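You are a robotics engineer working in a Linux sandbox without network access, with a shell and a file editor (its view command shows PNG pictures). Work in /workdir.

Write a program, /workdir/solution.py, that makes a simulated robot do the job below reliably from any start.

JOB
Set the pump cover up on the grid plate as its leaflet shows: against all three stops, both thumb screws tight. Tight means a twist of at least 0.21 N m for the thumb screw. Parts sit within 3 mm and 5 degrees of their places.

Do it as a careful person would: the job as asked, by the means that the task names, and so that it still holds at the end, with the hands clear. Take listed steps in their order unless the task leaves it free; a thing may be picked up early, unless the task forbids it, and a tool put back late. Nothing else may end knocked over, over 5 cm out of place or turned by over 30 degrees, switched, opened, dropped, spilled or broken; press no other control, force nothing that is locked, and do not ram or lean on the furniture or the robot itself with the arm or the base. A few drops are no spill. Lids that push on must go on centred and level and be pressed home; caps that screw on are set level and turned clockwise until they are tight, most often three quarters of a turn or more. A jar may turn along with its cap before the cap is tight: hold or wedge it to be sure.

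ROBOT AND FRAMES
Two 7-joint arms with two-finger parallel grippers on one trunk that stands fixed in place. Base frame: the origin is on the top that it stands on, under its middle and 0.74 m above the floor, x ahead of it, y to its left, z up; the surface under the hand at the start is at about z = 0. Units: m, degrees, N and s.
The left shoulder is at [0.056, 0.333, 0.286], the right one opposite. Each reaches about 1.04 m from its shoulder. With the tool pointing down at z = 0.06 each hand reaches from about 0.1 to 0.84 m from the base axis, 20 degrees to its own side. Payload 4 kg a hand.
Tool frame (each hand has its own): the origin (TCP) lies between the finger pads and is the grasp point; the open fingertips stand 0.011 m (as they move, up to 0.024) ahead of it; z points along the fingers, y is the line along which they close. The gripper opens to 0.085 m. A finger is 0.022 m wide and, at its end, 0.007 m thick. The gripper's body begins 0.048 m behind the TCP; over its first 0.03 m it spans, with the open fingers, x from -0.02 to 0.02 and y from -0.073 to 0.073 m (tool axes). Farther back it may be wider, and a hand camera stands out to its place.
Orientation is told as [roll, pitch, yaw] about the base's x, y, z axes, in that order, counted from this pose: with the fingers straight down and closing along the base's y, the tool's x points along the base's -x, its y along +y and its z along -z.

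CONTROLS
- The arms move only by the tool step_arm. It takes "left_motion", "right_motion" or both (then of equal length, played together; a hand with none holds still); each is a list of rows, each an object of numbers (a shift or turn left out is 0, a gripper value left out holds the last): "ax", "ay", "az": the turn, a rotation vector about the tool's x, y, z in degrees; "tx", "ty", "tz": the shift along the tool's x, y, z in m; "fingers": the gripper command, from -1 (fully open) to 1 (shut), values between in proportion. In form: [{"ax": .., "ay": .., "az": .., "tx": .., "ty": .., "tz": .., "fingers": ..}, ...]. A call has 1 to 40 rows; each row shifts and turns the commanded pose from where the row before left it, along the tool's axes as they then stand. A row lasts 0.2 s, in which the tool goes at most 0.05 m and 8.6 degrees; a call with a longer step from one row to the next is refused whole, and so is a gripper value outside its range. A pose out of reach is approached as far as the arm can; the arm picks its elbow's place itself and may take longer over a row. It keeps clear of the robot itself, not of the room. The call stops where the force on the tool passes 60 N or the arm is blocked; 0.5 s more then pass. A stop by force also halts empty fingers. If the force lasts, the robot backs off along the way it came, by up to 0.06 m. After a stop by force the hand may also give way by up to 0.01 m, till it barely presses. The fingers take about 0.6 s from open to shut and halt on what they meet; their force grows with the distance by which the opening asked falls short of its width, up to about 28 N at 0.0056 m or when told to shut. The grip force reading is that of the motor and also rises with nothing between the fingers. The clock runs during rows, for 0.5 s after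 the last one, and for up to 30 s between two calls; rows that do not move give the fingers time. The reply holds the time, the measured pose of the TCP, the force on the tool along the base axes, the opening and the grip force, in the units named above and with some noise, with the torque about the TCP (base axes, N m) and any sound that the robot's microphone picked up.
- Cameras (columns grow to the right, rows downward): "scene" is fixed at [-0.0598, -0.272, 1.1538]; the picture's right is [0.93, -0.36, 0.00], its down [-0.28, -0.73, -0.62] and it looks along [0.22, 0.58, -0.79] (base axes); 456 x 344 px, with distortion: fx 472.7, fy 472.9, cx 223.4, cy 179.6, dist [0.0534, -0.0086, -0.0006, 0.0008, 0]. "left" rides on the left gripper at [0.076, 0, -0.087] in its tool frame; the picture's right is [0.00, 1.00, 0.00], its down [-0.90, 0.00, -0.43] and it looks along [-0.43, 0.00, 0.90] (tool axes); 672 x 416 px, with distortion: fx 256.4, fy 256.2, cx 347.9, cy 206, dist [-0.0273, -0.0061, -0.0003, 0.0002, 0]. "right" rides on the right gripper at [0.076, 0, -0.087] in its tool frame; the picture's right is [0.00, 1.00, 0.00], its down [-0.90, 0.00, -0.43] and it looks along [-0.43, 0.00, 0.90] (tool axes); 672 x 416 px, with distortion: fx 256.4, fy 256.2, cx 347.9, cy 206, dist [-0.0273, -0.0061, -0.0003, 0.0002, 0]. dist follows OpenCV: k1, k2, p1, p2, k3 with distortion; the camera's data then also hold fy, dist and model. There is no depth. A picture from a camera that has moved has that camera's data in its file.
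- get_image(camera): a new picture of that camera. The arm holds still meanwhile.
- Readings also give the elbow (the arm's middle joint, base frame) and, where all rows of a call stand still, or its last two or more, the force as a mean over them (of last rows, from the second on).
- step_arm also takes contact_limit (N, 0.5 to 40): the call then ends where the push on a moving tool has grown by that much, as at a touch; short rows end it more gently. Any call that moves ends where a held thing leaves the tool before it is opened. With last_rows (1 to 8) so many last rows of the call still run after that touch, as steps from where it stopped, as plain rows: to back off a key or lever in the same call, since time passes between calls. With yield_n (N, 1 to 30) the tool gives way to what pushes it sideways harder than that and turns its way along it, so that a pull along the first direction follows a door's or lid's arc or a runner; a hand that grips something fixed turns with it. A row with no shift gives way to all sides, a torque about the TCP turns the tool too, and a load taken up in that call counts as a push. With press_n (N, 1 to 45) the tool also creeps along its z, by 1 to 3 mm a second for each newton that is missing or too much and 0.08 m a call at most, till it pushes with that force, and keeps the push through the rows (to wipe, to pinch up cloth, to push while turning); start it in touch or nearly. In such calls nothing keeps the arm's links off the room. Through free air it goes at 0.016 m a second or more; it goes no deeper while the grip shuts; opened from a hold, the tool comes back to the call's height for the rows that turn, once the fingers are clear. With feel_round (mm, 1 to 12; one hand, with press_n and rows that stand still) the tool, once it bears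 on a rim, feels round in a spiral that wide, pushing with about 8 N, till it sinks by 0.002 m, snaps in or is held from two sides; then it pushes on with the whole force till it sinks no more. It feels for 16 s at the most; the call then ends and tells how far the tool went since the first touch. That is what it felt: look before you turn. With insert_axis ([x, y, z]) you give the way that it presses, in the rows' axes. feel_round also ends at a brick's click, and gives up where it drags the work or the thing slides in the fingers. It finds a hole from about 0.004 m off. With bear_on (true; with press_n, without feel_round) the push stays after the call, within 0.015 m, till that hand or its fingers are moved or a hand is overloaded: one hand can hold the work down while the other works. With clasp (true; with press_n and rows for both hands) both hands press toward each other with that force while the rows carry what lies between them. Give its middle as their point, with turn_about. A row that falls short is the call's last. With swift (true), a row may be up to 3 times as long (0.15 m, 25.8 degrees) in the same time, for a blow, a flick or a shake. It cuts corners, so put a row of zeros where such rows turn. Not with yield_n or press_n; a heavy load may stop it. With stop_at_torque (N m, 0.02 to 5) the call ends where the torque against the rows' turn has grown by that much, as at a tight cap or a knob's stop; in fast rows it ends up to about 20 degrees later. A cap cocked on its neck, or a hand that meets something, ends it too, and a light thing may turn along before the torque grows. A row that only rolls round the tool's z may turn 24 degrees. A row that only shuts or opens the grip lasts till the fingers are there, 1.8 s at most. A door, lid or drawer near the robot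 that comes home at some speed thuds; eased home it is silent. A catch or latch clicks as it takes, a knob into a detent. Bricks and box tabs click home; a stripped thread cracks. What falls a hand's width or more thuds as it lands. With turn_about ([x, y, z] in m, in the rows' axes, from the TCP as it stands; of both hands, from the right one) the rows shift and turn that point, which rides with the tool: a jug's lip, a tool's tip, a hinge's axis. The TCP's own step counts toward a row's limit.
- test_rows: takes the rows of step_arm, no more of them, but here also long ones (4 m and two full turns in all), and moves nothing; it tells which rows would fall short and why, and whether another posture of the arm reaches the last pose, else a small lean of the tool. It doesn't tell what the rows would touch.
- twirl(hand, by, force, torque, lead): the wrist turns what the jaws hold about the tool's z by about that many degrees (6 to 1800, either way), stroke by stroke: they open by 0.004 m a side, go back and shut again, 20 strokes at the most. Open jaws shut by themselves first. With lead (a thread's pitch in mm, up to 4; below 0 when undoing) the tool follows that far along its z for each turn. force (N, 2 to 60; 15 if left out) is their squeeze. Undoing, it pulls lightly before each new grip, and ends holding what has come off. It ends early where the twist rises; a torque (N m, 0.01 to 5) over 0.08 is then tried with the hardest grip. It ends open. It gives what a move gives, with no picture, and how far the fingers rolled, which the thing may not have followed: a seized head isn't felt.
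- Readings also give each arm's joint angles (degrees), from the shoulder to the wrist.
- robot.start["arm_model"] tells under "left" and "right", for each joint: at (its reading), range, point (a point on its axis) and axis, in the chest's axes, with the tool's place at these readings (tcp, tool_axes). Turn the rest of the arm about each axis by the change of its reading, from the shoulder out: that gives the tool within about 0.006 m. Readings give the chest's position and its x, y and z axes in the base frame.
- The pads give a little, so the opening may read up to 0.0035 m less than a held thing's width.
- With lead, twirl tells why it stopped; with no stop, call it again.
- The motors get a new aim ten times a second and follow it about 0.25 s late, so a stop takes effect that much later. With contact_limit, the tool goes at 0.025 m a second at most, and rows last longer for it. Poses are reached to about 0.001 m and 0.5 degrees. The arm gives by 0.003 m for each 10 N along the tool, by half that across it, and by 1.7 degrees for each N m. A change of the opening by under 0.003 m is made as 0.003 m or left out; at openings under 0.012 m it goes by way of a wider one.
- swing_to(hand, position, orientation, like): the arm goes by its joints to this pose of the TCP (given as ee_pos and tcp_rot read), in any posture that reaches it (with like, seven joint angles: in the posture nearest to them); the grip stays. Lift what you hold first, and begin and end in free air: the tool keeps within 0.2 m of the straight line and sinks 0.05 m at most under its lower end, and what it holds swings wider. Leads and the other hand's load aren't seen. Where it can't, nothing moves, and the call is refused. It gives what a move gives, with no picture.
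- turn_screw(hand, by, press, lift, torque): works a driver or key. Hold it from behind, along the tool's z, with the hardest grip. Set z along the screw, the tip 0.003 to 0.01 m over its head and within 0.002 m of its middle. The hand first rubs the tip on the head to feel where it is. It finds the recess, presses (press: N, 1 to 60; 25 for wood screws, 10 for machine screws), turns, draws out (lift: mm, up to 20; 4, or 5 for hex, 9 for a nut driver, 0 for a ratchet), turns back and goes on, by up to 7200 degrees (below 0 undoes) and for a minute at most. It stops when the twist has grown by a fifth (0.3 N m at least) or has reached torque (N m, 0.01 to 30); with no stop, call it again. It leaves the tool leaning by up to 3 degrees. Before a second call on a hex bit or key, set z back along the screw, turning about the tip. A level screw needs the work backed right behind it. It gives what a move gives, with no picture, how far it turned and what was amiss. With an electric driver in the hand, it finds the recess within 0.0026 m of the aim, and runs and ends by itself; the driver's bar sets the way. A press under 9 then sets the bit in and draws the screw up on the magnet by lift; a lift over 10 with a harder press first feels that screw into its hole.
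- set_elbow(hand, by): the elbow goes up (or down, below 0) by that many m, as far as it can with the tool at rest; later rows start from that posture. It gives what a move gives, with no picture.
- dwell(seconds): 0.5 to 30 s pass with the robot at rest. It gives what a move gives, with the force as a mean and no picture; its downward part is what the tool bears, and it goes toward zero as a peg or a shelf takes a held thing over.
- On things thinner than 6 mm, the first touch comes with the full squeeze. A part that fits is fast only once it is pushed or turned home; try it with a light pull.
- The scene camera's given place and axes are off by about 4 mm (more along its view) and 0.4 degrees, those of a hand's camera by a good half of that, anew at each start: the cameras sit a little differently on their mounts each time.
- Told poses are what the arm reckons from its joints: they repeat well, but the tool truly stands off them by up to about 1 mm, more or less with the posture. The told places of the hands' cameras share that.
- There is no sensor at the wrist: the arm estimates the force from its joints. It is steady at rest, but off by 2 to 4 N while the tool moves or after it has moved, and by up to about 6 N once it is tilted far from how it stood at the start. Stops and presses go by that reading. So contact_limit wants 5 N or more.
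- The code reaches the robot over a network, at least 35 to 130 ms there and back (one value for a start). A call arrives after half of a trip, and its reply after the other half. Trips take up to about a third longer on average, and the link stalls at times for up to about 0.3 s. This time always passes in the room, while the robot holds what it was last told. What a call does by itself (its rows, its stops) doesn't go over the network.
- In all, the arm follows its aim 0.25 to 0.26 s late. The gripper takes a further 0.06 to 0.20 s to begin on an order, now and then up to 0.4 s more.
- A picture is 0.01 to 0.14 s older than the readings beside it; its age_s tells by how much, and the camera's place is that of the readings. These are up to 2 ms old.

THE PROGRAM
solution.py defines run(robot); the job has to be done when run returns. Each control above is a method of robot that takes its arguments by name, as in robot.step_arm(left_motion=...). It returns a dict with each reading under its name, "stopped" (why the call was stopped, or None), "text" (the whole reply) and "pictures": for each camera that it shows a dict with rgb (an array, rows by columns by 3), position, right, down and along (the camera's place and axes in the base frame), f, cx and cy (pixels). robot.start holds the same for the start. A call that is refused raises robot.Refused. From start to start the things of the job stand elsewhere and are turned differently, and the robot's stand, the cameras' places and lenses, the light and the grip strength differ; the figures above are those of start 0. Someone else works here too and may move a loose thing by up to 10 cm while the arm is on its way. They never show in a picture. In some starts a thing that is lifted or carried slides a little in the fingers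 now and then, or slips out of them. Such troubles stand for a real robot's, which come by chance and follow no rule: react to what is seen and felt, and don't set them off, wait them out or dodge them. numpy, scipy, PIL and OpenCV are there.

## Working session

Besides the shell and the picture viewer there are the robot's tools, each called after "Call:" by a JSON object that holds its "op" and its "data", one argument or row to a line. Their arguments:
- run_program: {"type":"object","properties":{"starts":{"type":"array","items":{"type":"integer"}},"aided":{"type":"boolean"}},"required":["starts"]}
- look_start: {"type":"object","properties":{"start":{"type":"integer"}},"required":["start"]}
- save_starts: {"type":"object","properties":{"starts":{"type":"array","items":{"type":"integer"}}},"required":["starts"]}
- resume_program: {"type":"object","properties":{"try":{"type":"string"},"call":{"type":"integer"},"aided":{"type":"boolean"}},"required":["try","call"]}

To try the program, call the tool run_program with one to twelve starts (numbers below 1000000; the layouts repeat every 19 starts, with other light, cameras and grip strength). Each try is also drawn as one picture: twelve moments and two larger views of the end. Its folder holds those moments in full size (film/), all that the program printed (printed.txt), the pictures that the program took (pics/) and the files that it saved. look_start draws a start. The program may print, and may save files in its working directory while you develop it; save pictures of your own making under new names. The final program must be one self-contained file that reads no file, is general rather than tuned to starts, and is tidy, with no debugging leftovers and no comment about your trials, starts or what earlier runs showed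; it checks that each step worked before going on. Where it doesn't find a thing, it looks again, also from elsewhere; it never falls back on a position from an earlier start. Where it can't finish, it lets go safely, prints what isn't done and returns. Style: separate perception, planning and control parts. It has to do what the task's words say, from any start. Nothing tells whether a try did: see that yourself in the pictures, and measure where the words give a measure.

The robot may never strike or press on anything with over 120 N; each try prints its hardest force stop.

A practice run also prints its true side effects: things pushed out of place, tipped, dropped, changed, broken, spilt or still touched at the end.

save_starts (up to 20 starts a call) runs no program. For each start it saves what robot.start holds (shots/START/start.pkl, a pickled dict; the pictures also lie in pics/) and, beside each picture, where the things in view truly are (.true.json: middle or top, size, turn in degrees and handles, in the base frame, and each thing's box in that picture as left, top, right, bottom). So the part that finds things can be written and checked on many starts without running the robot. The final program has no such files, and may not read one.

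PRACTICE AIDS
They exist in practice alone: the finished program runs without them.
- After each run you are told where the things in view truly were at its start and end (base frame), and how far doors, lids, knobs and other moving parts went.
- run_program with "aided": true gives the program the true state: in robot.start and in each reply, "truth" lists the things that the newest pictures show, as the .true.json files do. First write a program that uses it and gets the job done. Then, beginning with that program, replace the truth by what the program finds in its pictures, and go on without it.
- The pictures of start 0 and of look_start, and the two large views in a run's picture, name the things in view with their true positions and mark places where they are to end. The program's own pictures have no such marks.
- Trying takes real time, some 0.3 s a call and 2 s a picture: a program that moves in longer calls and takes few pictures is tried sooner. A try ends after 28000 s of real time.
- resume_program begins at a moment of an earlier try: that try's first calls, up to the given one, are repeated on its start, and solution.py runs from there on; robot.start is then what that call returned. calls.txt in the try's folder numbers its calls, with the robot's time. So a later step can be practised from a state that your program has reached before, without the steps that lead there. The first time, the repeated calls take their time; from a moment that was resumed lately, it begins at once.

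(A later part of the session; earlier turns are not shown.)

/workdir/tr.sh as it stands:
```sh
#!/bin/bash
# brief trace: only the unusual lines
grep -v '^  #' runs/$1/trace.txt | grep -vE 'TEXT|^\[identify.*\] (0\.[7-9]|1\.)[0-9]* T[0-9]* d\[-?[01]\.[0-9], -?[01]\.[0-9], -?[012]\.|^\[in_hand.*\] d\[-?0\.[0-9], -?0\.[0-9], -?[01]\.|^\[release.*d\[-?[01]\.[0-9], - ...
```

```bash
cd /workdir && grep -n -B22 -A3 "did not go into" runs/026_start67/trace.txt | cut -c1-230; grep -n -B14 -A3 "not lifted" runs/026_start62/trace.txt | cut -c1-230
```

```text
448-  #350 swing l t703     -> [348.9, -206.7, 205.6] [10.0, 14.8, 49.6] F[-1.0, -3.0, 1.0] o44.1
449-  #351 swing l t706     -> [341.8, -166.7, 136.4] [-0.1, 50.7, 32.4] F[-2.0, -1.0, -2.0] o44.1
450-  #352 step_ l t706 2 [-25.6, 0.0, 20.9]   -> [341.4, -166.5, 103.3] [0.1, 50.8, 32.4] F[-3.0, 0.0, -0.0] o44.1
451-  #353 step_ l t713 27 [0.0, 0.0, 80.0]  {'contact_limit': 7.0} -> [289.0, -199.4, 53.3] [0.0, 50.7, 32.4] F[-1.0, -0.0, -4.0] o44.1
452-  #354 step_ l t714 1 [0.0, 0.0, 0.0] [1.0]  -> [289.6, -199.3, 53.5] [0.0, 50.7, 32.4] F[-1.0, -1.0, -3.0] o27.9
453-  #355 img left
454-[in_hand 0.1s] d[0.8, -0.1, 0.3] r[0.1, 0.0, -0.0] like 0.84 agree 0.67
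455-  #356 step_ l t717 9 [23.2, -0.0, -19.0]  {'contact_limit': 16.0} -> [289.5, -199.3, 83.0] [-0.1, 50.6, 32.4] F[-1.0, 0.0, -5.0] o27.9
456-  #357 step_ l t718 3 [64.0, 0.1, -52.7]   -> [290.1, -198.6, 165.4] [0.0, 50.6, 32.4] F[-1.0, 0.0, -4.0] o27.9
457-  #358 swing l t721     -> [324.8, -58.0, 195.9] [-1.5, 18.9, 39.2] F[-0.0, 0.0, -1.0] o27.9
458-  #359 swing l t723     -> [312.7, 130.5, 192.3] [0.0, -0.2, 60.1] F[-1.0, -2.0, -0.0] o27.9
459-  #360 step_ l t724 2 [0.0, -0.0, 33.0]   -> [312.6, 130.7, 159.0] [0.1, -0.2, 60.0] F[0.0, -0.0, -0.0] o27.9
460-  #361 img left
461-[in_hand 0.3s] d[-3.2, 0.1, 2.7] r[0.0, -0.0, -0.0] like 0.86 agree 0.74
462-  #362 step_ l t725 1 [2.7, 1.0, 9.7]   -> [310.9, 129.3, 149.6] [0.0, -0.2, 60.0] F[-0.0, -0.0, 0.0] o27.9
463-  #363 step_ l t728 34 [0.1, -0.1, 51.0]  {'contact_limit': 7.0} -> [310.9, 128.9, 138.8] [0.0, -0.2, 60.0] F[0.0, -1.0, 2.0] o27.9 STOP stopped in row 10 (left hand): the force on the tool changed by as much as was asked; the
464-  #364 step_ l t740 5 [0.0, 0.0, 0.0]  {'press_n': 10.0, 'insert_axis': [0.0, 0.0, 1.0], 'feel_round': 4} -> [308.2, 126.4, 132.9] [-0.3, -0.1, 60.0] F[-0.0, -2.0, 1.0] o27.5 STOP stopped in row 5 (left hand): it sank and bear
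465-     TEXT  | 029, -0.0023, -0.0058] chest position: [-0.0001, 0.0, 0.2858] chest axes: [[1.0, 0.0, 0.0], [0.0, 1.0, 0.0], [0.0, 0.0, 1.0]] stopped in row 5 (left hand): it sank and bears again, or is held from two sides; the c
466-  #365 step_ l t742 15 [0.1, 0.2, 34.5]  {'contact_limit': 7.0} -> [308.4, 126.3, 119.3] [-0.3, -0.1, 60.0] F[-1.0, -1.0, 1.0] o27.5 STOP stopped in row 6 (left hand): the force on the tool changed by as much as was asked; the
467-  #366 step_ l t750 5 [0.0, 0.0, 0.0]  {'press_n': 10.0, 'insert_axis': [0.0, 0.01, 1.0], 'feel_round': 4} -> [312.8, 133.5, 90.3] [-0.3, 3.9, 60.2] F[-2.0, -1.0, 2.0] o27.3 STOP stopped in row 5 (left hand): it sank and bears
468-     TEXT  | 0034, 0.0068, -0.0281] chest position: [-0.0001, 0.0, 0.2858] chest axes: [[1.0, 0.0, 0.0], [0.0, 1.0, 0.0], [0.0, 0.0, 1.0]] stopped in row 5 (left hand): it sank and bears again, or is held from two sides; the c
469-  #367 step_ l t752 8 [4.3, -0.3, -62.9]   -> [312.7, 133.6, 153.4] [-0.3, 3.9, 60.3] F[0.0, -2.0, 0.0] o27.3
470:PRINT Setback: a thumb screw did not go into its place.
471-  #368 step_ l t754 2 [2.8, -0.1, -41.2]   -> [311.5, 134.4, 194.9] [-0.4, 3.9, 60.3] F[-1.0, -1.0, -1.0] o27.3
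472-  #369 swing l t756     -> [305.1, -57.0, 196.1] [0.2, 21.3, 41.2] F[-2.0, -0.0, 1.0] o27.3
473-  #370 swing l t758     -> [289.5, -199.7, 170.4] [-0.4, 50.8, 32.2] F[-0.0, 0.0, -4.0] o27.3
--
505-  #397 swing l t811     -> [335.1, -80.2, 145.0] [-17.8, 33.3, -20.3] F[-2.0, -2.0, -2.0] o31.5
506-  #398 step_ l t812 2 [-26.5, 12.3, 38.3]   -> [335.5, -80.2, 96.7] [-17.8, 33.4, -20.3] F[0.0, -1.0, -0.0] o31.5
507-  #399 step_ l t819 28 [0.0, 0.0, 80.0]  {'contact_limit': 7.0} -> [287.8, -89.1, 33.4] [-17.8, 33.3, -20.3] F[1.0, -2.0, -1.0] o31.5
508-  #400 step_ l t820 1 [0.0, 0.0, 0.0] [1.0]  -> [288.0, -89.1, 33.5] [-17.8, 33.3, -20.3] F[1.0, -2.0, -0.0] o27.5
509-  #401 img left
510-[in_hand 0.1s] d[0.7, 0.2, 0.2] r[-0.0, -0.0, 0.0] like 0.77 agree 0.45
511-  #402 step_ l t822 9 [16.5, -7.6, -23.9]  {'contact_limit': 16.0} -> [288.0, -89.0, 63.7] [-17.8, 33.2, -20.2] F[-1.0, -1.0, -3.0] o27.5
512-  #403 step_ l t824 3 [48.4, -23.0, -70.5]   -> [287.8, -89.6, 152.7] [-17.7, 33.2, -20.2] F[-0.0, -2.0, -3.0] o27.5
513-  #404 swing l t828     -> [269.2, 36.3, 180.8] [31.6, -1.0, 36.5] F[0.0, -3.0, -1.0] o27.5
514-  #405 swing l t832     -> [313.1, 112.5, 183.5] [-0.2, -45.0, 90.1] F[0.0, -4.0, -2.0] o27.5
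515-  #406 step_ l t833 2 [23.3, 0.0, 23.4]   -> [313.1, 112.9, 150.7] [-0.3, -45.1, 90.1] F[0.0, -4.0, 0.0] o27.5
516-  #407 img left
517-[in_hand 0.3s] d[0.7, 0.1, 0.7] r[-0.0, -0.0, 0.0] like 0.52 agree 0.37
518-  #408 step_ l t834 1 [8.0, -0.2, 6.7]   -> [313.2, 112.0, 139.9] [-0.3, -45.1, 90.1] F[-0.0, -4.0, -0.0] o27.5
519-  #409 step_ l t837 34 [36.0, 0.0, 36.1]  {'contact_limit': 7.0} -> [313.4, 111.7, 130.4] [-0.3, -45.2, 90.1] F[1.0, -4.0, 1.0] o27.5 STOP stopped in row 10 (left hand): the force on the tool changed by as much as was asked; t
520-  #410 step_ l t854 5 [0.0, 0.0, 0.0]  {'press_n': 10.0, 'insert_axis': [0.71, 0.0, 0.7], 'feel_round': 4} -> [312.8, 111.9, 126.8] [-0.4, -45.1, 92.5] F[-0.0, -6.0, 8.0] o27.5
521-     TEXT  | 0.6921] left joints allow a turn about the tool's z of: [200.0, -280.0] the left tool went since the first touch: [-0.0006, 0.0003, -0.0033] chest position: [-0.0001, 0.0, 0.2858] chest axes: [[1.0, 0.0, 0.0001], 
522-  #411 step_ l t856 16 [26.4, 0.2, 26.3]  {'contact_limit': 7.0} -> [313.0, 113.4, 126.5] [-0.1, -44.9, 92.2] F[-1.0, -4.0, 2.0] o27.5 STOP stopped in row 3 (left hand): the force on the tool changed by as much as was asked; t
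523-  #412 step_ l t871 5 [0.0, 0.0, 0.0]  {'press_n': 10.0, 'insert_axis': [0.71, 0.0, 0.71], 'feel_round': 4} -> [318.4, 112.1, 117.1] [-0.1, -46.1, 94.1] F[3.0, -6.0, 2.0] o27.5 STOP stopped in row 5 (left hand): it sank and be
524-     TEXT  | 059, -0.0013, -0.0091] chest position: [-0.0001, 0.0, 0.2858] chest axes: [[1.0, 0.0, 0.0], [0.0, 1.0, 0.0], [0.0, 0.0, 1.0]] stopped in row 5 (left hand): it sank and bears again, or is held from two sides; the c
525-  #413 step_ l t873 14 [19.8, 0.0, 19.1]  {'contact_limit': 7.0} -> [318.4, 113.0, 115.7] [-0.1, -46.2, 94.1] F[2.0, -4.0, -0.0] o27.5 STOP stopped in row 3 (left hand): the force on the tool changed by as much as was asked; t
526-  #414 step_ l t874 4 [-20.9, -0.0, -20.0]   -> [318.3, 113.4, 144.4] [-0.1, -46.2, 94.1] F[2.0, -5.0, -1.0] o27.5
527:PRINT Setback: a thumb screw did not go into its place.
528-  #415 step_ l t875 2 [-29.0, 0.0, -27.3]   -> [318.5, 113.2, 184.6] [-0.1, -46.1, 94.1] F[1.0, -4.0, 0.0] o27.5
529-  #416 swing l t880     -> [265.5, 65.3, 177.1] [40.4, 1.7, 37.9] F[1.0, -3.0, -0.0] o27.5
530-  #417 swing l t884     -> [287.5, -88.7, 151.6] [-17.6, 33.5, -19.7] F[-1.0, -2.0, -2.0] o27.5
706-  #536 swing r t1296     -> [405.2, -259.2, 161.2] [-0.2, -0.1, 125.6] F[-1.0, 1.0, -0.0] o42.1
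707-  #537 step_ r t1296 1 [0.0, -0.0, 0.0]   -> [405.5, -259.1, 160.8] [0.0, 0.0, 125.7] F[-1.0, 1.0, -0.0] o42.1
708-  #538 img right
709-[identify 1.5s] 0.75 T0 d[0.0, -0.6, -0.9] r[0.0, 0.0, -0.6]
710-[sighted 3.1s] r tower (0.324,0.090) T0 -> (3, 2) w26 lean -0/0 gap 8.0/8.0 cost 1.2
711-  #539 step_ r t1300 1 [0.0, 0.0, 0.0] [0.01]  -> [405.5, -259.0, 160.9] [0.0, 0.0, 125.7] F[-1.0, 1.0, 0.0] o42.1
712-  #540 step_ r t1301 1 [0.5, 0.4, -1.1]   -> [405.5, -258.8, 161.9] [0.0, 0.0, 125.2] F[-0.0, 1.0, -1.0] o42.1
713-  #541 step_ r t1307 27 [0.0, -0.0, 80.0]  {'contact_limit': 7.0} -> [404.6, -259.3, 82.6] [0.0, 0.0, 125.2] F[0.0, 1.0, 1.0] o42.1
714-  #542 step_ r t1308 1 [0.0, 0.0, 0.0] [1.0]  -> [404.7, -259.3, 82.6] [0.0, 0.0, 125.2] F[0.0, 1.0, 1.0] o26.1
715-  #543 img right
716-[in_hand 0.1s] d[-0.3, -0.0, -0.2] r[0.2, 0.0, -0.1] like 0.92 agree 0.63
717-  #544 step_ r t1310 9 [-0.0, -0.0, -30.0]  {'contact_limit': 16.0} -> [404.6, -258.4, 108.1] [-0.1, 0.0, 125.2] F[-0.0, -1.0, -1.0] o0.0 STOP stopped in row 7 (right hand): the held thing left the tool; the commanded pose is 
718-  #545 step_ r t1311 1 [0.0, 0.0, 0.0] [0.01]  -> [404.8, -258.5, 108.0] [-0.1, 0.0, 125.2] F[0.0, -0.0, -1.0] o42.5
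719-  #546 step_ r t1313 6 [0.0, 0.0, -80.0]   -> [404.2, -258.6, 187.9] [-0.1, 0.0, 125.3] F[0.0, 1.0, -2.0] o42.5
720:PRINT Setback: a tower was not lifted.
721-  #547 swing r t1315     -> [387.4, -214.8, 153.3] [9.1, 4.5, 138.2] F[0.0, -0.0, 1.0] o42.5
722-  #548 img right
723-  #549 swing r t1318     -> [431.7, -292.3, 156.1] [18.1, -12.7, 37.9] F[-0.0, 1.0, -1.0] o42.5
```

```bash
cd /workdir && ./tr.sh 026_start67 260 | awk '/thumb screw/{f=1} f' | grep -v search_near | head -50
```

```text
338 > l thumb screw (0.275,-0.036) T80 -> (-2,0) w28 lean -20/60 gap 8.0/8.0 cost 4.3
[identify 2.0s] 1.07 T51 d[-1.4,-2.2,1.9] r[-17.6,-33.5,134.1]
[in_hand 0.3s] d[-3.2,0.1,2.7] r[0.0,-0.0,-0.0] like 0.86 agree 0.74
PRINT Setback: a thumb screw did not go into its place.
384 > l thumb screw (0.163,-0.034) T80 -> (-2,0) w28 lean 24/-60 gap 2.0/8.0 cost 8.0
[sighted 5.1s] l thumb screw (0.162,-0.035) T80 -> (-2,0) w28 lean 37/-45 gap 2.0/8.0 cost 7.9
PRINT Setback: a thumb screw did not go into its place.
[identify 2.4s] 0.86 T0 d[2.0,-1.1,0.1] r[-0.4,-0.2,2.5]
[still_there 0.3s] cover d[0.2,-4.3,-0.2] r[-0.4,0.0,-0.5] like 0.68 agree 0.13
[identify 2.2s] 0.31 T0 d[-0.6,-3.6,-0.6] r[-0.0,-0.0,-1.6]
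[inspect 12.3s] stop[-0.6,-0.0,-0.3]0.3 stop[-0.1,0.7,0.0]0.0 stop[-0.0,0.3,0.3]1.2 post[-0.1,0.2,0.1]0.4 post[-0.3,0.3,-0.1]0.3 strap[0.7,1.3,0.2]2.8 strap[-0.5,0.0,-0.4]1.8
[inspect 7.1s] stop[-0.3,0.1,-0.3]0.7 stop[-0.0,0.5,0.5]0.3 stop[-0.2,0.5,0.2]0.2 post[-0.1,0.2,0.1]0.4 post[-0.3,0.3,-0.1]0.3 strap[0.7,1.4,0.1]3.0 strap[-0.4,-0.2,-0.5]1.9
442 > l cover (0.003,0.005) T0 -> (0,0) w34 lean 0/0 gap 8.0/8.0 cost 1.4
[identify 1.4s] 0.25 T9 d[-0.1,-0.2,-4.4] r[8.3,-5.2,0.1]
[sighted 12.7s] NONE
454 > r cover (0.008,-0.001) T0 -> (0,0) w34 lean 0/0 gap 8.0/8.0 cost 1.6
[inspect 4.4s] stop[-0.7,-0.1,-0.6]0.9 stop[-0.3,0.9,0.2]1.3 stop[-0.2,0.8,0.2]1.3 post[-0.1,0.2,0.1]0.4 post[-0.3,0.3,-0.1]0.3 cover[-1.0,1.2,-0.1]0.3 strap[-0.6,0.5,-0.5]0.6
483 > r strap (-0.064,0.004) T1 -> (-2,0) w20 lean 1/0 gap 4.2/4.5 cost 2.9
[inspect 8.9s] stop[-0.5,-0.1,-0.2]0.3 stop[-0.3,0.7,-0.1]2.3 stop[-0.3,0.9,0.1]1.5 post[-0.1,0.2,0.1]0.4 post[-0.3,0.3,-0.1]0.3 cover[-0.9,1.1,0.1]0.4 strap[-0.3,0.7,0.0]0.3 strap[-0.9,0.3,-0.3]0.3
511 > r thumb screw (0.159,-0.035) T80 -> (-2,0) w28 lean -20/60 gap 2.3/8.0 cost 5.7
[inspect 6.0s] stop[-0.4,0.4,-0.6]0.8 stop[-0.1,1.1,-0.1]0.0 stop[-0.4,1.2,0.3]0.0 post[-0.1,0.2,0.1]0.4 post[-0.6,0.6,-0.0]0.2 cover[-0.9,1.4,-0.1]0.3 strap[-0.4,-0.3,0.3]0.7 strap[-0.7,0.6,-0.2]0.6 screw[-0.5,0.3,-0.1]0.3
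549 > r thumb screw (0.321,-0.054) T80 -> bench w12 lean -46/-18 gap 2.3/8.0 cost 9.2
[sighted 4.3s] r thumb screw (0.322,-0.054) T80 -> bench w12 lean -46/-18 gap 2.0/8.0 cost 8.4
[in_hand 0.1s] NONE
[release 0.2s] ended d[-3.1,-2.2,0.9] r[-0.0,-0.3,-2.1]
574 > r thumb screw (0.082,-0.163) T80 -> (2,0) w28 lean 20/-60 gap 8.0/8.0 cost 3.8
[inspect 5.2s] stop[-0.2,-0.1,-0.1]0.6 stop[-0.4,0.7,0.4]1.4 stop[-0.3,0.7,0.5]1.6 post[-0.1,0.2,0.1]0.4 post[-0.7,0.5,0.2]0.1 cover[-1.0,1.1,0.2]0.2 strap[-0.2,-0.5,0.6]0.3 strap[-0.9,0.3,0.4]1.4 screw[-0.1,0.0,0.1]0.2 screw[-0.3,0.2,0.1]0.3
[still_there 0.1s] thumb screw d[0.1,0.2,-2.7] r[-0.6,0.2,0.1] like 0.53 agree 0.57
[identify 1.5s] 0.60 T0 d[-0.2,-0.7,-5.3] r[-0.3,-0.0,-97.2]
[identify 1.6s] 0.83 T0 d[0.0,0.0,-4.8] r[-0.0,0.2,49.0]
[identify 0.0s] NONE
[inspect 10.9s] stop[-0.0,0.1,-0.1]0.6 stop[-0.2,0.7,0.7]1.5 stop[-0.2,0.7,0.1]1.0 post[-0.1,0.2,0.1]0.4 post[-0.7,0.5,0.2]0.1 cover[-0.9,1.0,-0.1]0.4 strap[0.1,-0.1,0.3]1.2 strap[-0.1,-0.4,-0.2]0.9 screw[-0.1,0.1,-4.7]0.0 screw[0.4,0.0,-5.2]0.0
704 > r tower (0.172,0.132) T0 -> (-3,2) w26 lean -0/0 gap 8.0/8.0 cost 1.3
[still_there 0.2s] tower d[3.5,0.6,-0.3] r[-0.4,-0.2,20.0] like 0.68 agree 0.32
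728 > r tower (-0.090,0.059) T2 -> (-3,2) w26 lean -2/0 gap 8.0/8.0 cost 1.4
[identify 1.4s] 0.54 T0 d[0.3,-1.3,-1.5] r[-0.2,2.1,101.5]
[still_there 0.2s] tower d[0.8,0.6,-0.0] r[-0.0,-0.4,0.5] like 0.70 agree 0.36
748 > r tower (-0.086,0.155) T0 -> (3,2) w26 lean -0/0 gap 8.0/8.0 cost 1.4
[in_hand 0.2s] d[0.0,0.0,3.8] r[-0.0,0.1,0.0] like 0.91 agree 0.58
[still_there 0.1s] tower d[1.8,-0.3,-0.0] r[-0.8,-0.1,0.8] like 0.71 agree 0.53
[identify 1.2s] 0.69 T0 d[-0.6,0.2,-0.6] r[0.9,-0.3,-179.0]
[identify 1.5s] 0.67 T0 d[0.0,0.6,0.2] r[0.0,-0.0,-29.6]
[identify 0.0s] NONE
[inspect 10.8s] stop[-0.1,-0.3,-0.1]0.5 stop[-0.2,0.5,0.2]1.5 stop[-0.4,0.5,0.1]0.8 post[-0.1,0.2,0.1]0.4 post[-0.7,0.5,0.2]0.1 cover[-0.9,0.9,-0.3]0.2 strap[-0.0,-0.5,-0.2]0.9 strap[-0.7,-0.0,0.3]1.2 screw[-0.1,0.0,-4.9]0.4 screw[-0.2,0.0,-5.1]0.3 tower[-0.3,
PRINT The pump cover is set up.
```

```bash
cd /workdir && cat t6.py; sed -n 1,140p src/22_parts.py
```

```text
import sys,dev,cv2,numpy as np
from tv import tile
run=sys.argv[1]; L=dev.load('runs/'+run); 
calls=[l for l in L[1:] if isinstance(l[2],dict)]
off=int(sys.argv[2]); box=eval(sys.argv[3]); k=float(sys.argv[4]); ims=[]
for n in map(int,sys.argv[6:]):
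    name,kw,o=calls[n-1-off]; p=list(o['pictures'].values())[0]['rgb'][:,:,::-1]
    im=cv2.resize(p[box[1]:box[3],box[0]:box[2]],None,fx=k,fy=k,interpolation=cv2.INTER_CUBIC).copy(); cv2.putText(im,str(n),(5,20),0,.7,(255,0,255),2); ims.append(im)
tile(ims,int(sys.argv[5]))

# ======================================================================================
# Perception: fitting a part's shape to pictures
# ======================================================================================

@dataclass
class Outline:
    """Points on the edges that a part shows in a view, with the normals that lead off it. At an
    edge of a glossy flank, the flank's width in pixels is given; elsewhere that is infinite."""
    points: np.ndarray
    pixels: np.ndarray
    normals: np.ndarray
    bare: np.ndarray
    flank: np.ndarray
    shown: float


def trace(corners, pixels, spacing):
    """Evenly spaced points round a convex figure: their places, pixels and outward normals."""
    order = cv2.convexHull(pixels.astype(np.float32), returnPoints=False)[:, 0]
    corners, pixels = corners[order], pixels[order]
    steps = np.roll(pixels, -1, 0) - pixels
    lengths = np.maximum(np.linalg.norm(steps, axis=1), 1e-6)
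    normals = steps[:, ::-1] * [1, -1] / lengths[:, None]
    ends = np.cumsum(lengths)
    at = np.arange(0, ends[-1], max(spacing, ends[-1] / 150))
    i = np.searchsorted(ends, at)
    share = (1 - (ends[i] - at) / lengths[i])[:, None]
    points = corners[i] + share * (np.roll(corners, -1, 0) - corners)[i]
    return points, pixels[i] + share * steps[i], normals[i], (normals, (normals * pixels).sum(1))


def beyond(figure, pixels):
    """How far pixels lie outside a traced figure."""
    sides, limits = figure[-1]
    return (pixels @ sides.T - limits).max(1)


def near_end(kind, piece, pose, view):
    """The end of a round piece that faces a view from about along its axis, or else None. In such
    a view its flank mirrors what is round it, and shows little of its paint."""
    facing = unit(view.pose.p - pose(piece.mean(0))) @ pose.axis
    if kind.flat or abs(facing) < 0.85:
        return None
    heights = piece[:, 2] * np.sign(facing)
    return piece[heights > heights.max() - 0.0065]


def outline(kind, pose, view, with_bare=False, spacing=2.0):
    def traced(piece, spacing=spacing):
        return trace(pose(piece), view.pixels(pose(piece)), spacing)

    figures, rows = [traced(piece) for piece in kind.pieces], []
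    depths = [np.linalg.norm(pose(piece.mean(0)) - view.pose.p) for piece in kind.pieces]
    for i, piece in enumerate(kind.pieces if with_bare else kind.painted):
        points, pixels, normals, _ = figures[i]
        bare, flank = i >= len(kind.painted), np.full(len(points), np.inf)
        end = None if bare else near_end(kind, piece, pose, view)
        if end is not None:
            width = beyond(traced(end), pixels)
            flank[width > 1.0] = width[width > 1.0]
        keep = flank > 2.5
        for j, figure in enumerate(figures):
            if j != i and (bare or j < len(kind.painted) or depths[j] < depths[i]):
                keep &= beyond(figure, pixels) > 1.0
        rows.append((points[keep], pixels[keep], normals[keep], np.full(keep.sum(), bare), flank[keep]))
    if unit(view.pose.p - pose.p) @ pose.axis > 0.45:
        for x, y, z, radius in kind.holes:
            points, pixels, normals, _ = traced(lathe((z, radius), at=(x, y), sides=24), spacing / 2)
            rows.append((points, pixels, -normals, np.zeros(len(points), bool), np.full(len(points), np.inf)))
    columns = [np.concatenate(column) for column in zip(*rows)]
    keep = sample(view.free, columns[1]) > 0
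    return Outline(*(column[keep] for column in columns), keep.mean() if len(keep) else 0.0)


def find_edges(view, paint, line, reach):
    """How far along each normal the part's edge is seen, in pixels, and how plainly."""
    ticks = np.arange(-reach - 2, reach + 2.1, 0.5)
    probes = line.pixels[:, None] + ticks[:, None] * line.normals[:, None]
    painted = sample(view.paints[paint], probes) / 255.0
    colours = sample(view.rgb, probes).astype(np.float32)
    falls = painted[:, 1:-7] - painted[:, 7:-1]
    changes = np.linalg.norm(colours[:, 2:-6] - colours[:, 6:-2], axis=-1)
    plain, flank = changes / (changes + 35), line.flank[:, None]
    strength = np.where(line.bare[:, None], plain, np.maximum(falls, 0.85 * plain * np.isfinite(flank)))
    strength *= ticks[4:-4] > 1.9 - flank
    best = (strength * (1 - 0.4 * (ticks[4:-4] / (reach + 0.5)) ** 2)).argmax(1)
    rows = np.arange(len(best))
    across = colours[rows[:, None], best[:, None] + np.arange(9)] ** 2.2
    span = across[:, :1] - across[:, -1:]
    inside = np.clip(((across - across[:, -1:]) * span).sum(-1) / ((span ** 2).sum(-1) + 1), 0, 1)
    offsets = ticks[best + 4] + np.where(line.bare, 0, np.clip(0.5 * inside.sum(1) - 2.25, -1, 1))
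    return offsets, np.clip(strength[rows, best], 0, 1)


LOOSE = np.array([0.01, 0.01, 0.01, 0.4, 0.4, 0.4])
ON_BENCH = np.array([0.01, 0.01, 0.0005, 1e-4, 1e-4, 0.2])
HELD_FAST = np.array([0.0008, 0.0003, 0.0005, 0.005, 0.01, 0.01])
SLIDING = np.array([0.0002, 0.0003, 0.003, 0.003, 0.003, 0.003])
SWINGING = np.array([0.002, 0.0003, 0.003, 0.005, 0.05, 0.01])
SET_DOWN = np.array([0.002, 0.002, 0.001, 0.02, 0.02, 0.05])
COARSE, FINE = (9, 6, 4, 2.5), (3, 2, 1.5)


def fit(kind, pose, views, reaches, spread=LOOSE, frame=np.eye(3)):
    """The pose that lays the part's outline on the views. The spread tells how far it is
    expected to shift along and turn about the frame's axes."""
    turn = np.kron(np.eye(2), frame)
    prior = turn @ np.diag(1 / np.asarray(spread) ** 2) @ turn.T
    moved = np.zeros(6)
    for reach in reaches:
        pivot, rows = pose(kind.middle), []
        for view in views:
            line = outline(kind, pose, view, with_bare=reach < 2.5)
            if len(line.points) > 5:
                offsets, strength = find_edges(view, kind.paint, line, reach)
                local = view.pose.inverse()(line.points)
                slant = -(line.normals * local[:, :2]).sum(1) / local[:, 2]
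                pull = np.column_stack([line.normals, slant]) @ view.pose.R.T * view.lens.focal[0] / local[:, 2:]
                weight = ramp(strength, 0.25, 0.7) * np.where(line.bare, 0.5, 1) * 100 / (40 + len(offsets))
                rows.append((np.hstack([pull, np.cross(line.points - pivot, pull)]), offsets, weight))
        if not rows:
            break
        J, offsets, weight = (np.concatenate(column) for column in zip(*rows))
        step = np.zeros(6)
        for width in (reach, reach / 2, reach / 3):
            trust = weight / (1 + ((offsets - J @ step) / width) ** 2) ** 2
            step = np.linalg.solve((J.T * trust) @ J + prior, (J.T * trust) @ offsets - prior @ moved)
        moved += step
        turned = rotation(step[3:]) @ pose.R
        pose = Pose(pivot + step[:3] - turned @ kind.middle, turned)
    return pose


def support(kind, pose, view, reach=1.0, bare=False):
    """The share of the painted or bare outline that a view bears out, or None if little shows."""
    line = outline(kind, pose, view, with_bare=bare)
    if line.shown < 0.4 or (line.bare == bare).sum() < 4:
        return None
    offsets, strength = find_edges(view, kind.paint, line, reach)
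```

```bash
cd /workdir && for s in 61 66 68; do echo == $s; ./tr.sh 026_start$s 230 | grep -B5 -A5 "did not stay" | grep -v search_near; done; echo == 64; ./tr.sh 026_start64 230 | grep -B5 -A5 "not in the fingers"| grep -v search_near;  echo == 68;  ./tr.sh 026_start68 150 | grep -E '^[0-9]+ >|PRINT|take_stock'; echo == 36;  ./tr.sh 026_start36 150 | grep -E '^[0-9]+ >|PRINT|take_stock|NONE$'
```

```text
== 61
[identify 0.0s] NONE
[inspect 5.0s] stop[-0.8,0.3,-0.1]0.1 stop[-0.1,0.7,0.1]1.4 stop[-0.5,0.5,-0.1]0.6 post[-0.3,0.5,0.4]0.7 post[-0.4,0.1,0.7]0.3 cover[-1.2,1.0,-0.0]0.4 strap[-1.3,-0.8,-0.6]0.7 strap[-0.2,0.4,-0.1]0.2 screw[-0.5,0.4,-0.3]0.2
420 > l thumb screw (0.142,-0.009) T80 -> (2,0) w28 lean -20/60 gap 3.3/8.0 cost 5.4
[still_there 0.0s] thumb screw NONE
PRINT Setback: a thumb screw did not stay where it was put.
[inspect 6.7s] stop[-0.0,0.7,-0.1]0.2 stop[0.0,0.5,0.0]1.7 stop[-0.3,0.3,-0.3]0.8 post[-0.3,0.5,0.4]0.7 post[-0.4,0.1,0.7]0.3 cover[-1.1,0.9,-0.2]0.4 strap[-0.6,0.2,0.2]0.7 strap[-0.0,-0.6,0.1]1.5 screw[-0.1,0.4,-0.1]0.3 screw[0.0
[identify 0.0s] NONE
== 66
195 > l stop (-0.264,0.026) T0 -> (-1,2) w16 lean 0/0 gap 8.0/6.7 cost 1.9
216 > l stop (-0.147,-0.078) T0 -> (1,2) w16 lean -0/0 gap 8.0/8.0 cost 2.6
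240 > l heel post (0.094,0.151) T0 -> (-3,0) w18 lean -0/0 gap 8.0/8.0 cost 2.1
262 > l heel post (-0.133,0.093) T90 -> bench w18 lean -0/0 gap 8.0/8.0 cost 4.1
[still_there 0.0s] heel post NONE
PRINT Setback: a heel post did not stay where it was put.
295 > l heel post (-0.248,-0.229) T90 -> (3,0) w18 lean 60/-30 gap 8.0/8.0 cost 4.9
[inspect 4.0s] stop[-0.0,-0.0,0.1]0.3 stop[-0.2,0.3,-0.0]0.1 stop[-0.3,-0.2,-0.2]0.3 post[-0.3,-0.0,0.6]0.6 post[0.1,-0.0,0.3]0.3
== 68
529 > r tower (0.127,-0.049) T0 -> (2,-2) w26 lean 0/0 gap 8.0/8.0 cost 4.6
[in_hand 0.2s] d[-0.0,-0.0,3.6] r[-0.0,0.0,0.0] like 0.83 agree 0.51
553 > r thumb screw (0.157,-0.021) T80 -> bench w12 lean 18/10 gap 4.0/8.0 cost 7.2
[sighted 3.5s] r thumb screw (0.156,-0.021) T80 -> bench w12 lean 18/10 gap 4.5/8.0 cost 6.1
[still_there 0.0s] thumb screw NONE
PRINT Setback: a thumb screw did not stay where it was put.
[inspect 10.1s] stop[-1.0,0.2,-0.1]2.1 stop[0.2,0.4,-0.1]1.0 stop[-0.4,0.5,0.0]0.5 post[-0.4,-0.0,0.6]0.6 post[-0.7,0.2,0.3]0.3 cover[-1.7,0.8,0.2]0.3 strap[-0.0,-0.2,0.4]0.9 strap[-0.0,0.0,0.3]0.6 screw[-0.1,0.1,0.5]0.0
593 > r thumb screw (-0.027,-0.187) T80 -> (2,0) w28 lean -20/60 gap 8.0/8.0 cost 3.9
== 64
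[identify 2.2s] 0.68 T0 d[0.1,0.0,-0.1] r[-0.0,-0.0,0.1]
[inspect 9.4s] stop[-1.2,-0.1,0.2]2.3 stop[0.1,1.1,0.1]1.6 stop[-0.3,1.1,0.3]1.5 post[0.0,-0.0,0.4]1.1 post[0.2,0.3,0.1]0.2 cover[-1.6,1.4,-0.1]0.3 strap[-0.5,-0.6,0.4]2.4 strap[0.5,-0.6,-0.3]1.2 screw[-0.1,-0.2,0.1]0.5
351 > l thumb screw (0.142,0.030) T97 -> (2,0) w28 lean -37/60 gap 2.5/8.0 cost 5.8
[in_hand 0.1s] NONE
PRINT Setback: the thumb screw is not in the fingers as it should be.
[inspect 11.2s] stop[-1.0,-0.1,0.1]2.4 stop[0.1,0.9,0.5]2.0 stop[-0.2,0.8,0.6]1.9 post[0.0,-0.0,0.4]1.1 post[0.2,0.3,0.4]0.3 cover[-1.6,1.4,0.3]0.2 strap[-0.8,-1.5,-0.5]2.3 strap[0.8,-0.6,-0.5]0.3 screw[-0.2,-0.1,0.0]0.0
384 > l thumb screw (0.140,0.029) T98 -> (2,0) w28 lean 38/-60 gap 2.5/8.0 cost 6.0
== 68
[take_stock 79.2s] 22 views,2 holders; rest [-313,26,7]; rest [-305,-193,7]; rest [-59,-136,6]; stop [-302,-13,-8] T90; stop [-102,-189,16]; stop [-151,-37,16];  post [158,113,11];  post [207,132,11]; cover [-8,155,-8]; strap [-212,156,-10]; strap [-119,179,-10]; screw [156,-21,-2] T80; screw [248,11,48]; tower [207,-110,44]; tower [126,-49,44] T0 missing []
56 > r rest (-0.059,-0.136) T0 -> (-1,1) w20 lean -0/0 gap 8.0/8.0 cost 1.7
79 > r rest (-0.313,0.026) T0 -> (-1,-1) w20 lean -30/-30 gap 8.0/8.0 cost 3.1
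PRINT Setback: the right hand did not get there.
89 > r rest (-0.313,0.026) T0 -> (-1,-1) w20 lean -30/-30 gap 8.0/8.0 cost 3.2
112 > l rest (-0.305,-0.193) T0 -> (-3,-2) w20 lean 60/60 gap 5.5/7.8 cost 8.0
126 > l rest (-0.305,-0.193) T0 -> (-3,-2) w20 lean -45/-45 gap 5.5/8.0 cost 9.6
PRINT Setback: the hand met something on its way to a rest.
[take_stock 53.2s] 15 views,2 holders missing ['tower']
192 > l rest (-0.305,-0.194) T0 -> bench w20 lean 60/-30 gap 5.5/8.0 cost 12.1
216 > r rest (0.100,0.138) T90 -> (1,0) w20 lean -30/60 gap 8.0/8.0 cost 5.8
242 > r stop (-0.150,-0.037) T0 -> (-2,1) w16 lean -0/0 gap 8.0/8.0 cost 1.3
266 > r stop (-0.103,-0.190) T0 -> (-1,2) w16 lean -15/-15 gap 8.0/7.5 cost 2.4
287 > r stop (-0.302,-0.013) T90 -> bench w16 lean -15/-15 gap 8.0/8.0 cost 6.4
313 > r stop (-0.020,-0.170) T90 -> (1,2) w16 lean -30/60 gap 8.0/8.0 cost 5.6
343 > r heel post (0.159,0.113) T0 -> (-3,0) w18 lean 0/0 gap 8.0/8.0 cost 1.7
366 > r heel post (0.207,0.132) T0 -> (3,0) w18 lean 0/0 gap 8.0/8.0 cost 1.3
397 > r cover (-0.008,0.155) T0 -> (0,0) w34 lean 0/0 gap 8.0/8.0 cost 1.5
427 > r strap (-0.119,0.180) T0 -> (-2,0) w20 lean -0/0 gap 8.0/4.5 cost 2.4
449 > l strap (-0.212,0.156) T0 -> (2,0) w20 lean 0/0 gap 8.0/7.8 cost 2.8
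486 > r thumb screw (0.247,0.010) T0 -> (-2,0) w28 lean -0/0 gap 8.0/8.0 cost 2.0
518 > l thumb screw (0.157,-0.021) T80 -> bench w12 lean -31/10 gap 2.0/8.0 cost 11.7
529 > r tower (0.127,-0.049) T0 -> (2,-2) w26 lean 0/0 gap 8.0/8.0 cost 4.6
553 > r thumb screw (0.157,-0.021) T80 -> bench w12 lean 18/10 gap 4.0/8.0 cost 7.2
PRINT Setback: a thumb screw did not stay where it was put.
593 > r thumb screw (-0.027,-0.187) T80 -> (2,0) w28 lean -20/60 gap 8.0/8.0 cost 3.9
762 > r cover (-0.001,0.003) T0 -> (0,0) w34 lean 0/0 gap 7.5/8.0 cost 2.3
890 > l tower (0.207,-0.110) T0 -> (-3,2) w26 lean 0/0 gap 8.0/8.0 cost 1.9
913 > r tower (0.060,-0.060) T1 -> (3,2) w26 lean 1/0 gap 8.0/8.0 cost 1.6
PRINT The pump cover is set up.
== 36
[take_stock 68.6s] 20 views,2 holders; rest [36,-148,-6] T90; rest [-126,135,7]; rest [-90,-186,7]; stop [-195,-63,24]; stop [-253,111,16]; stop [-120,202,16];  post [189,128,12];  post [133,-45,13]; cover [-24,144,-8]; strap [-320,-85,-10]; screw [268,-56,48]; screw [86,4,45]; tower [112,139,44]; tower [222,54,44] T0 missing ['strap']
47 > l rest (-0.126,0.135) T0 -> (-1,1) w20 lean 0/0 gap 8.0/8.0 cost 1.6
69 > r rest (-0.090,-0.186) T0 -> (-1,-1) w20 lean -0/0 gap 8.0/8.0 cost 1.6
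95 > r rest (0.036,-0.148) T90 -> (1,0) w20 lean 45/-45 gap 8.0/4.2 cost 7.0
127 > l stop (-0.253,0.111) T0 -> (-2,1) w16 lean 0/0 gap 8.0/8.0 cost 1.5
150 > r stop (-0.195,-0.063) T0 -> (-1,2) w16 lean -0/0 gap 8.0/5.8 cost 1.6
172 > r stop (-0.120,0.202) T0 -> (1,2) w16 lean -0/0 gap 8.0/8.0 cost 1.8
194 > r heel post (0.133,-0.045) T0 -> (-3,0) w18 lean -0/0 gap 8.0/8.0 cost 1.7
218 > r thumb screw (0.086,0.004) T0 -> (3,-2) w28 lean 0/0 gap 8.0/8.0 cost 1.3
241 > r heel post (0.189,0.128) T0 -> (3,0) w18 lean 15/15 gap 4.0/8.0 cost 3.1
274 > r cover (-0.024,0.144) T0 -> (0,0) w34 lean 0/0 gap 8.0/8.0 cost 1.3
304 > r strap (-0.320,-0.085) T0 -> bench w72 lean -15/-15 gap 8.0/8.0 cost 5.8
326 > r strap (-0.140,0.140) T0 -> (-2,0) w20 lean 0/0 gap 8.0/4.5 cost 2.7
349 > NONE
[take_stock 33.8s] 15 views,2 holders missing []
382 > l strap (0.202,0.157) T0 -> (2,0) w20 lean -0/0 gap 8.0/4.5 cost 2.6
412 > l thumb screw (0.090,-0.060) T0 -> (-2,0) w28 lean 0/0 gap 8.0/8.0 cost 1.5
442 > l thumb screw (0.268,-0.055) T0 -> (2,0) w28 lean 0/0 gap 8.0/8.0 cost 1.4
[identify 0.0s] NONE
[identify 0.0s] NONE
565 > r cover (-0.000,0.003) T0 -> (0,0) w34 lean 0/0 gap 7.5/8.0 cost 2.3
697 > r tower (0.112,0.139) T0 -> (-3,2) w26 lean 0/0 gap 8.0/8.0 cost 1.3
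719 > r tower (0.222,0.054) T0 -> (3,2) w26 lean 0/0 gap 8.0/8.0 cost 1.3
[identify 0.0s] NONE
[identify 0.0s] NONE
PRINT The pump cover is set up.
```

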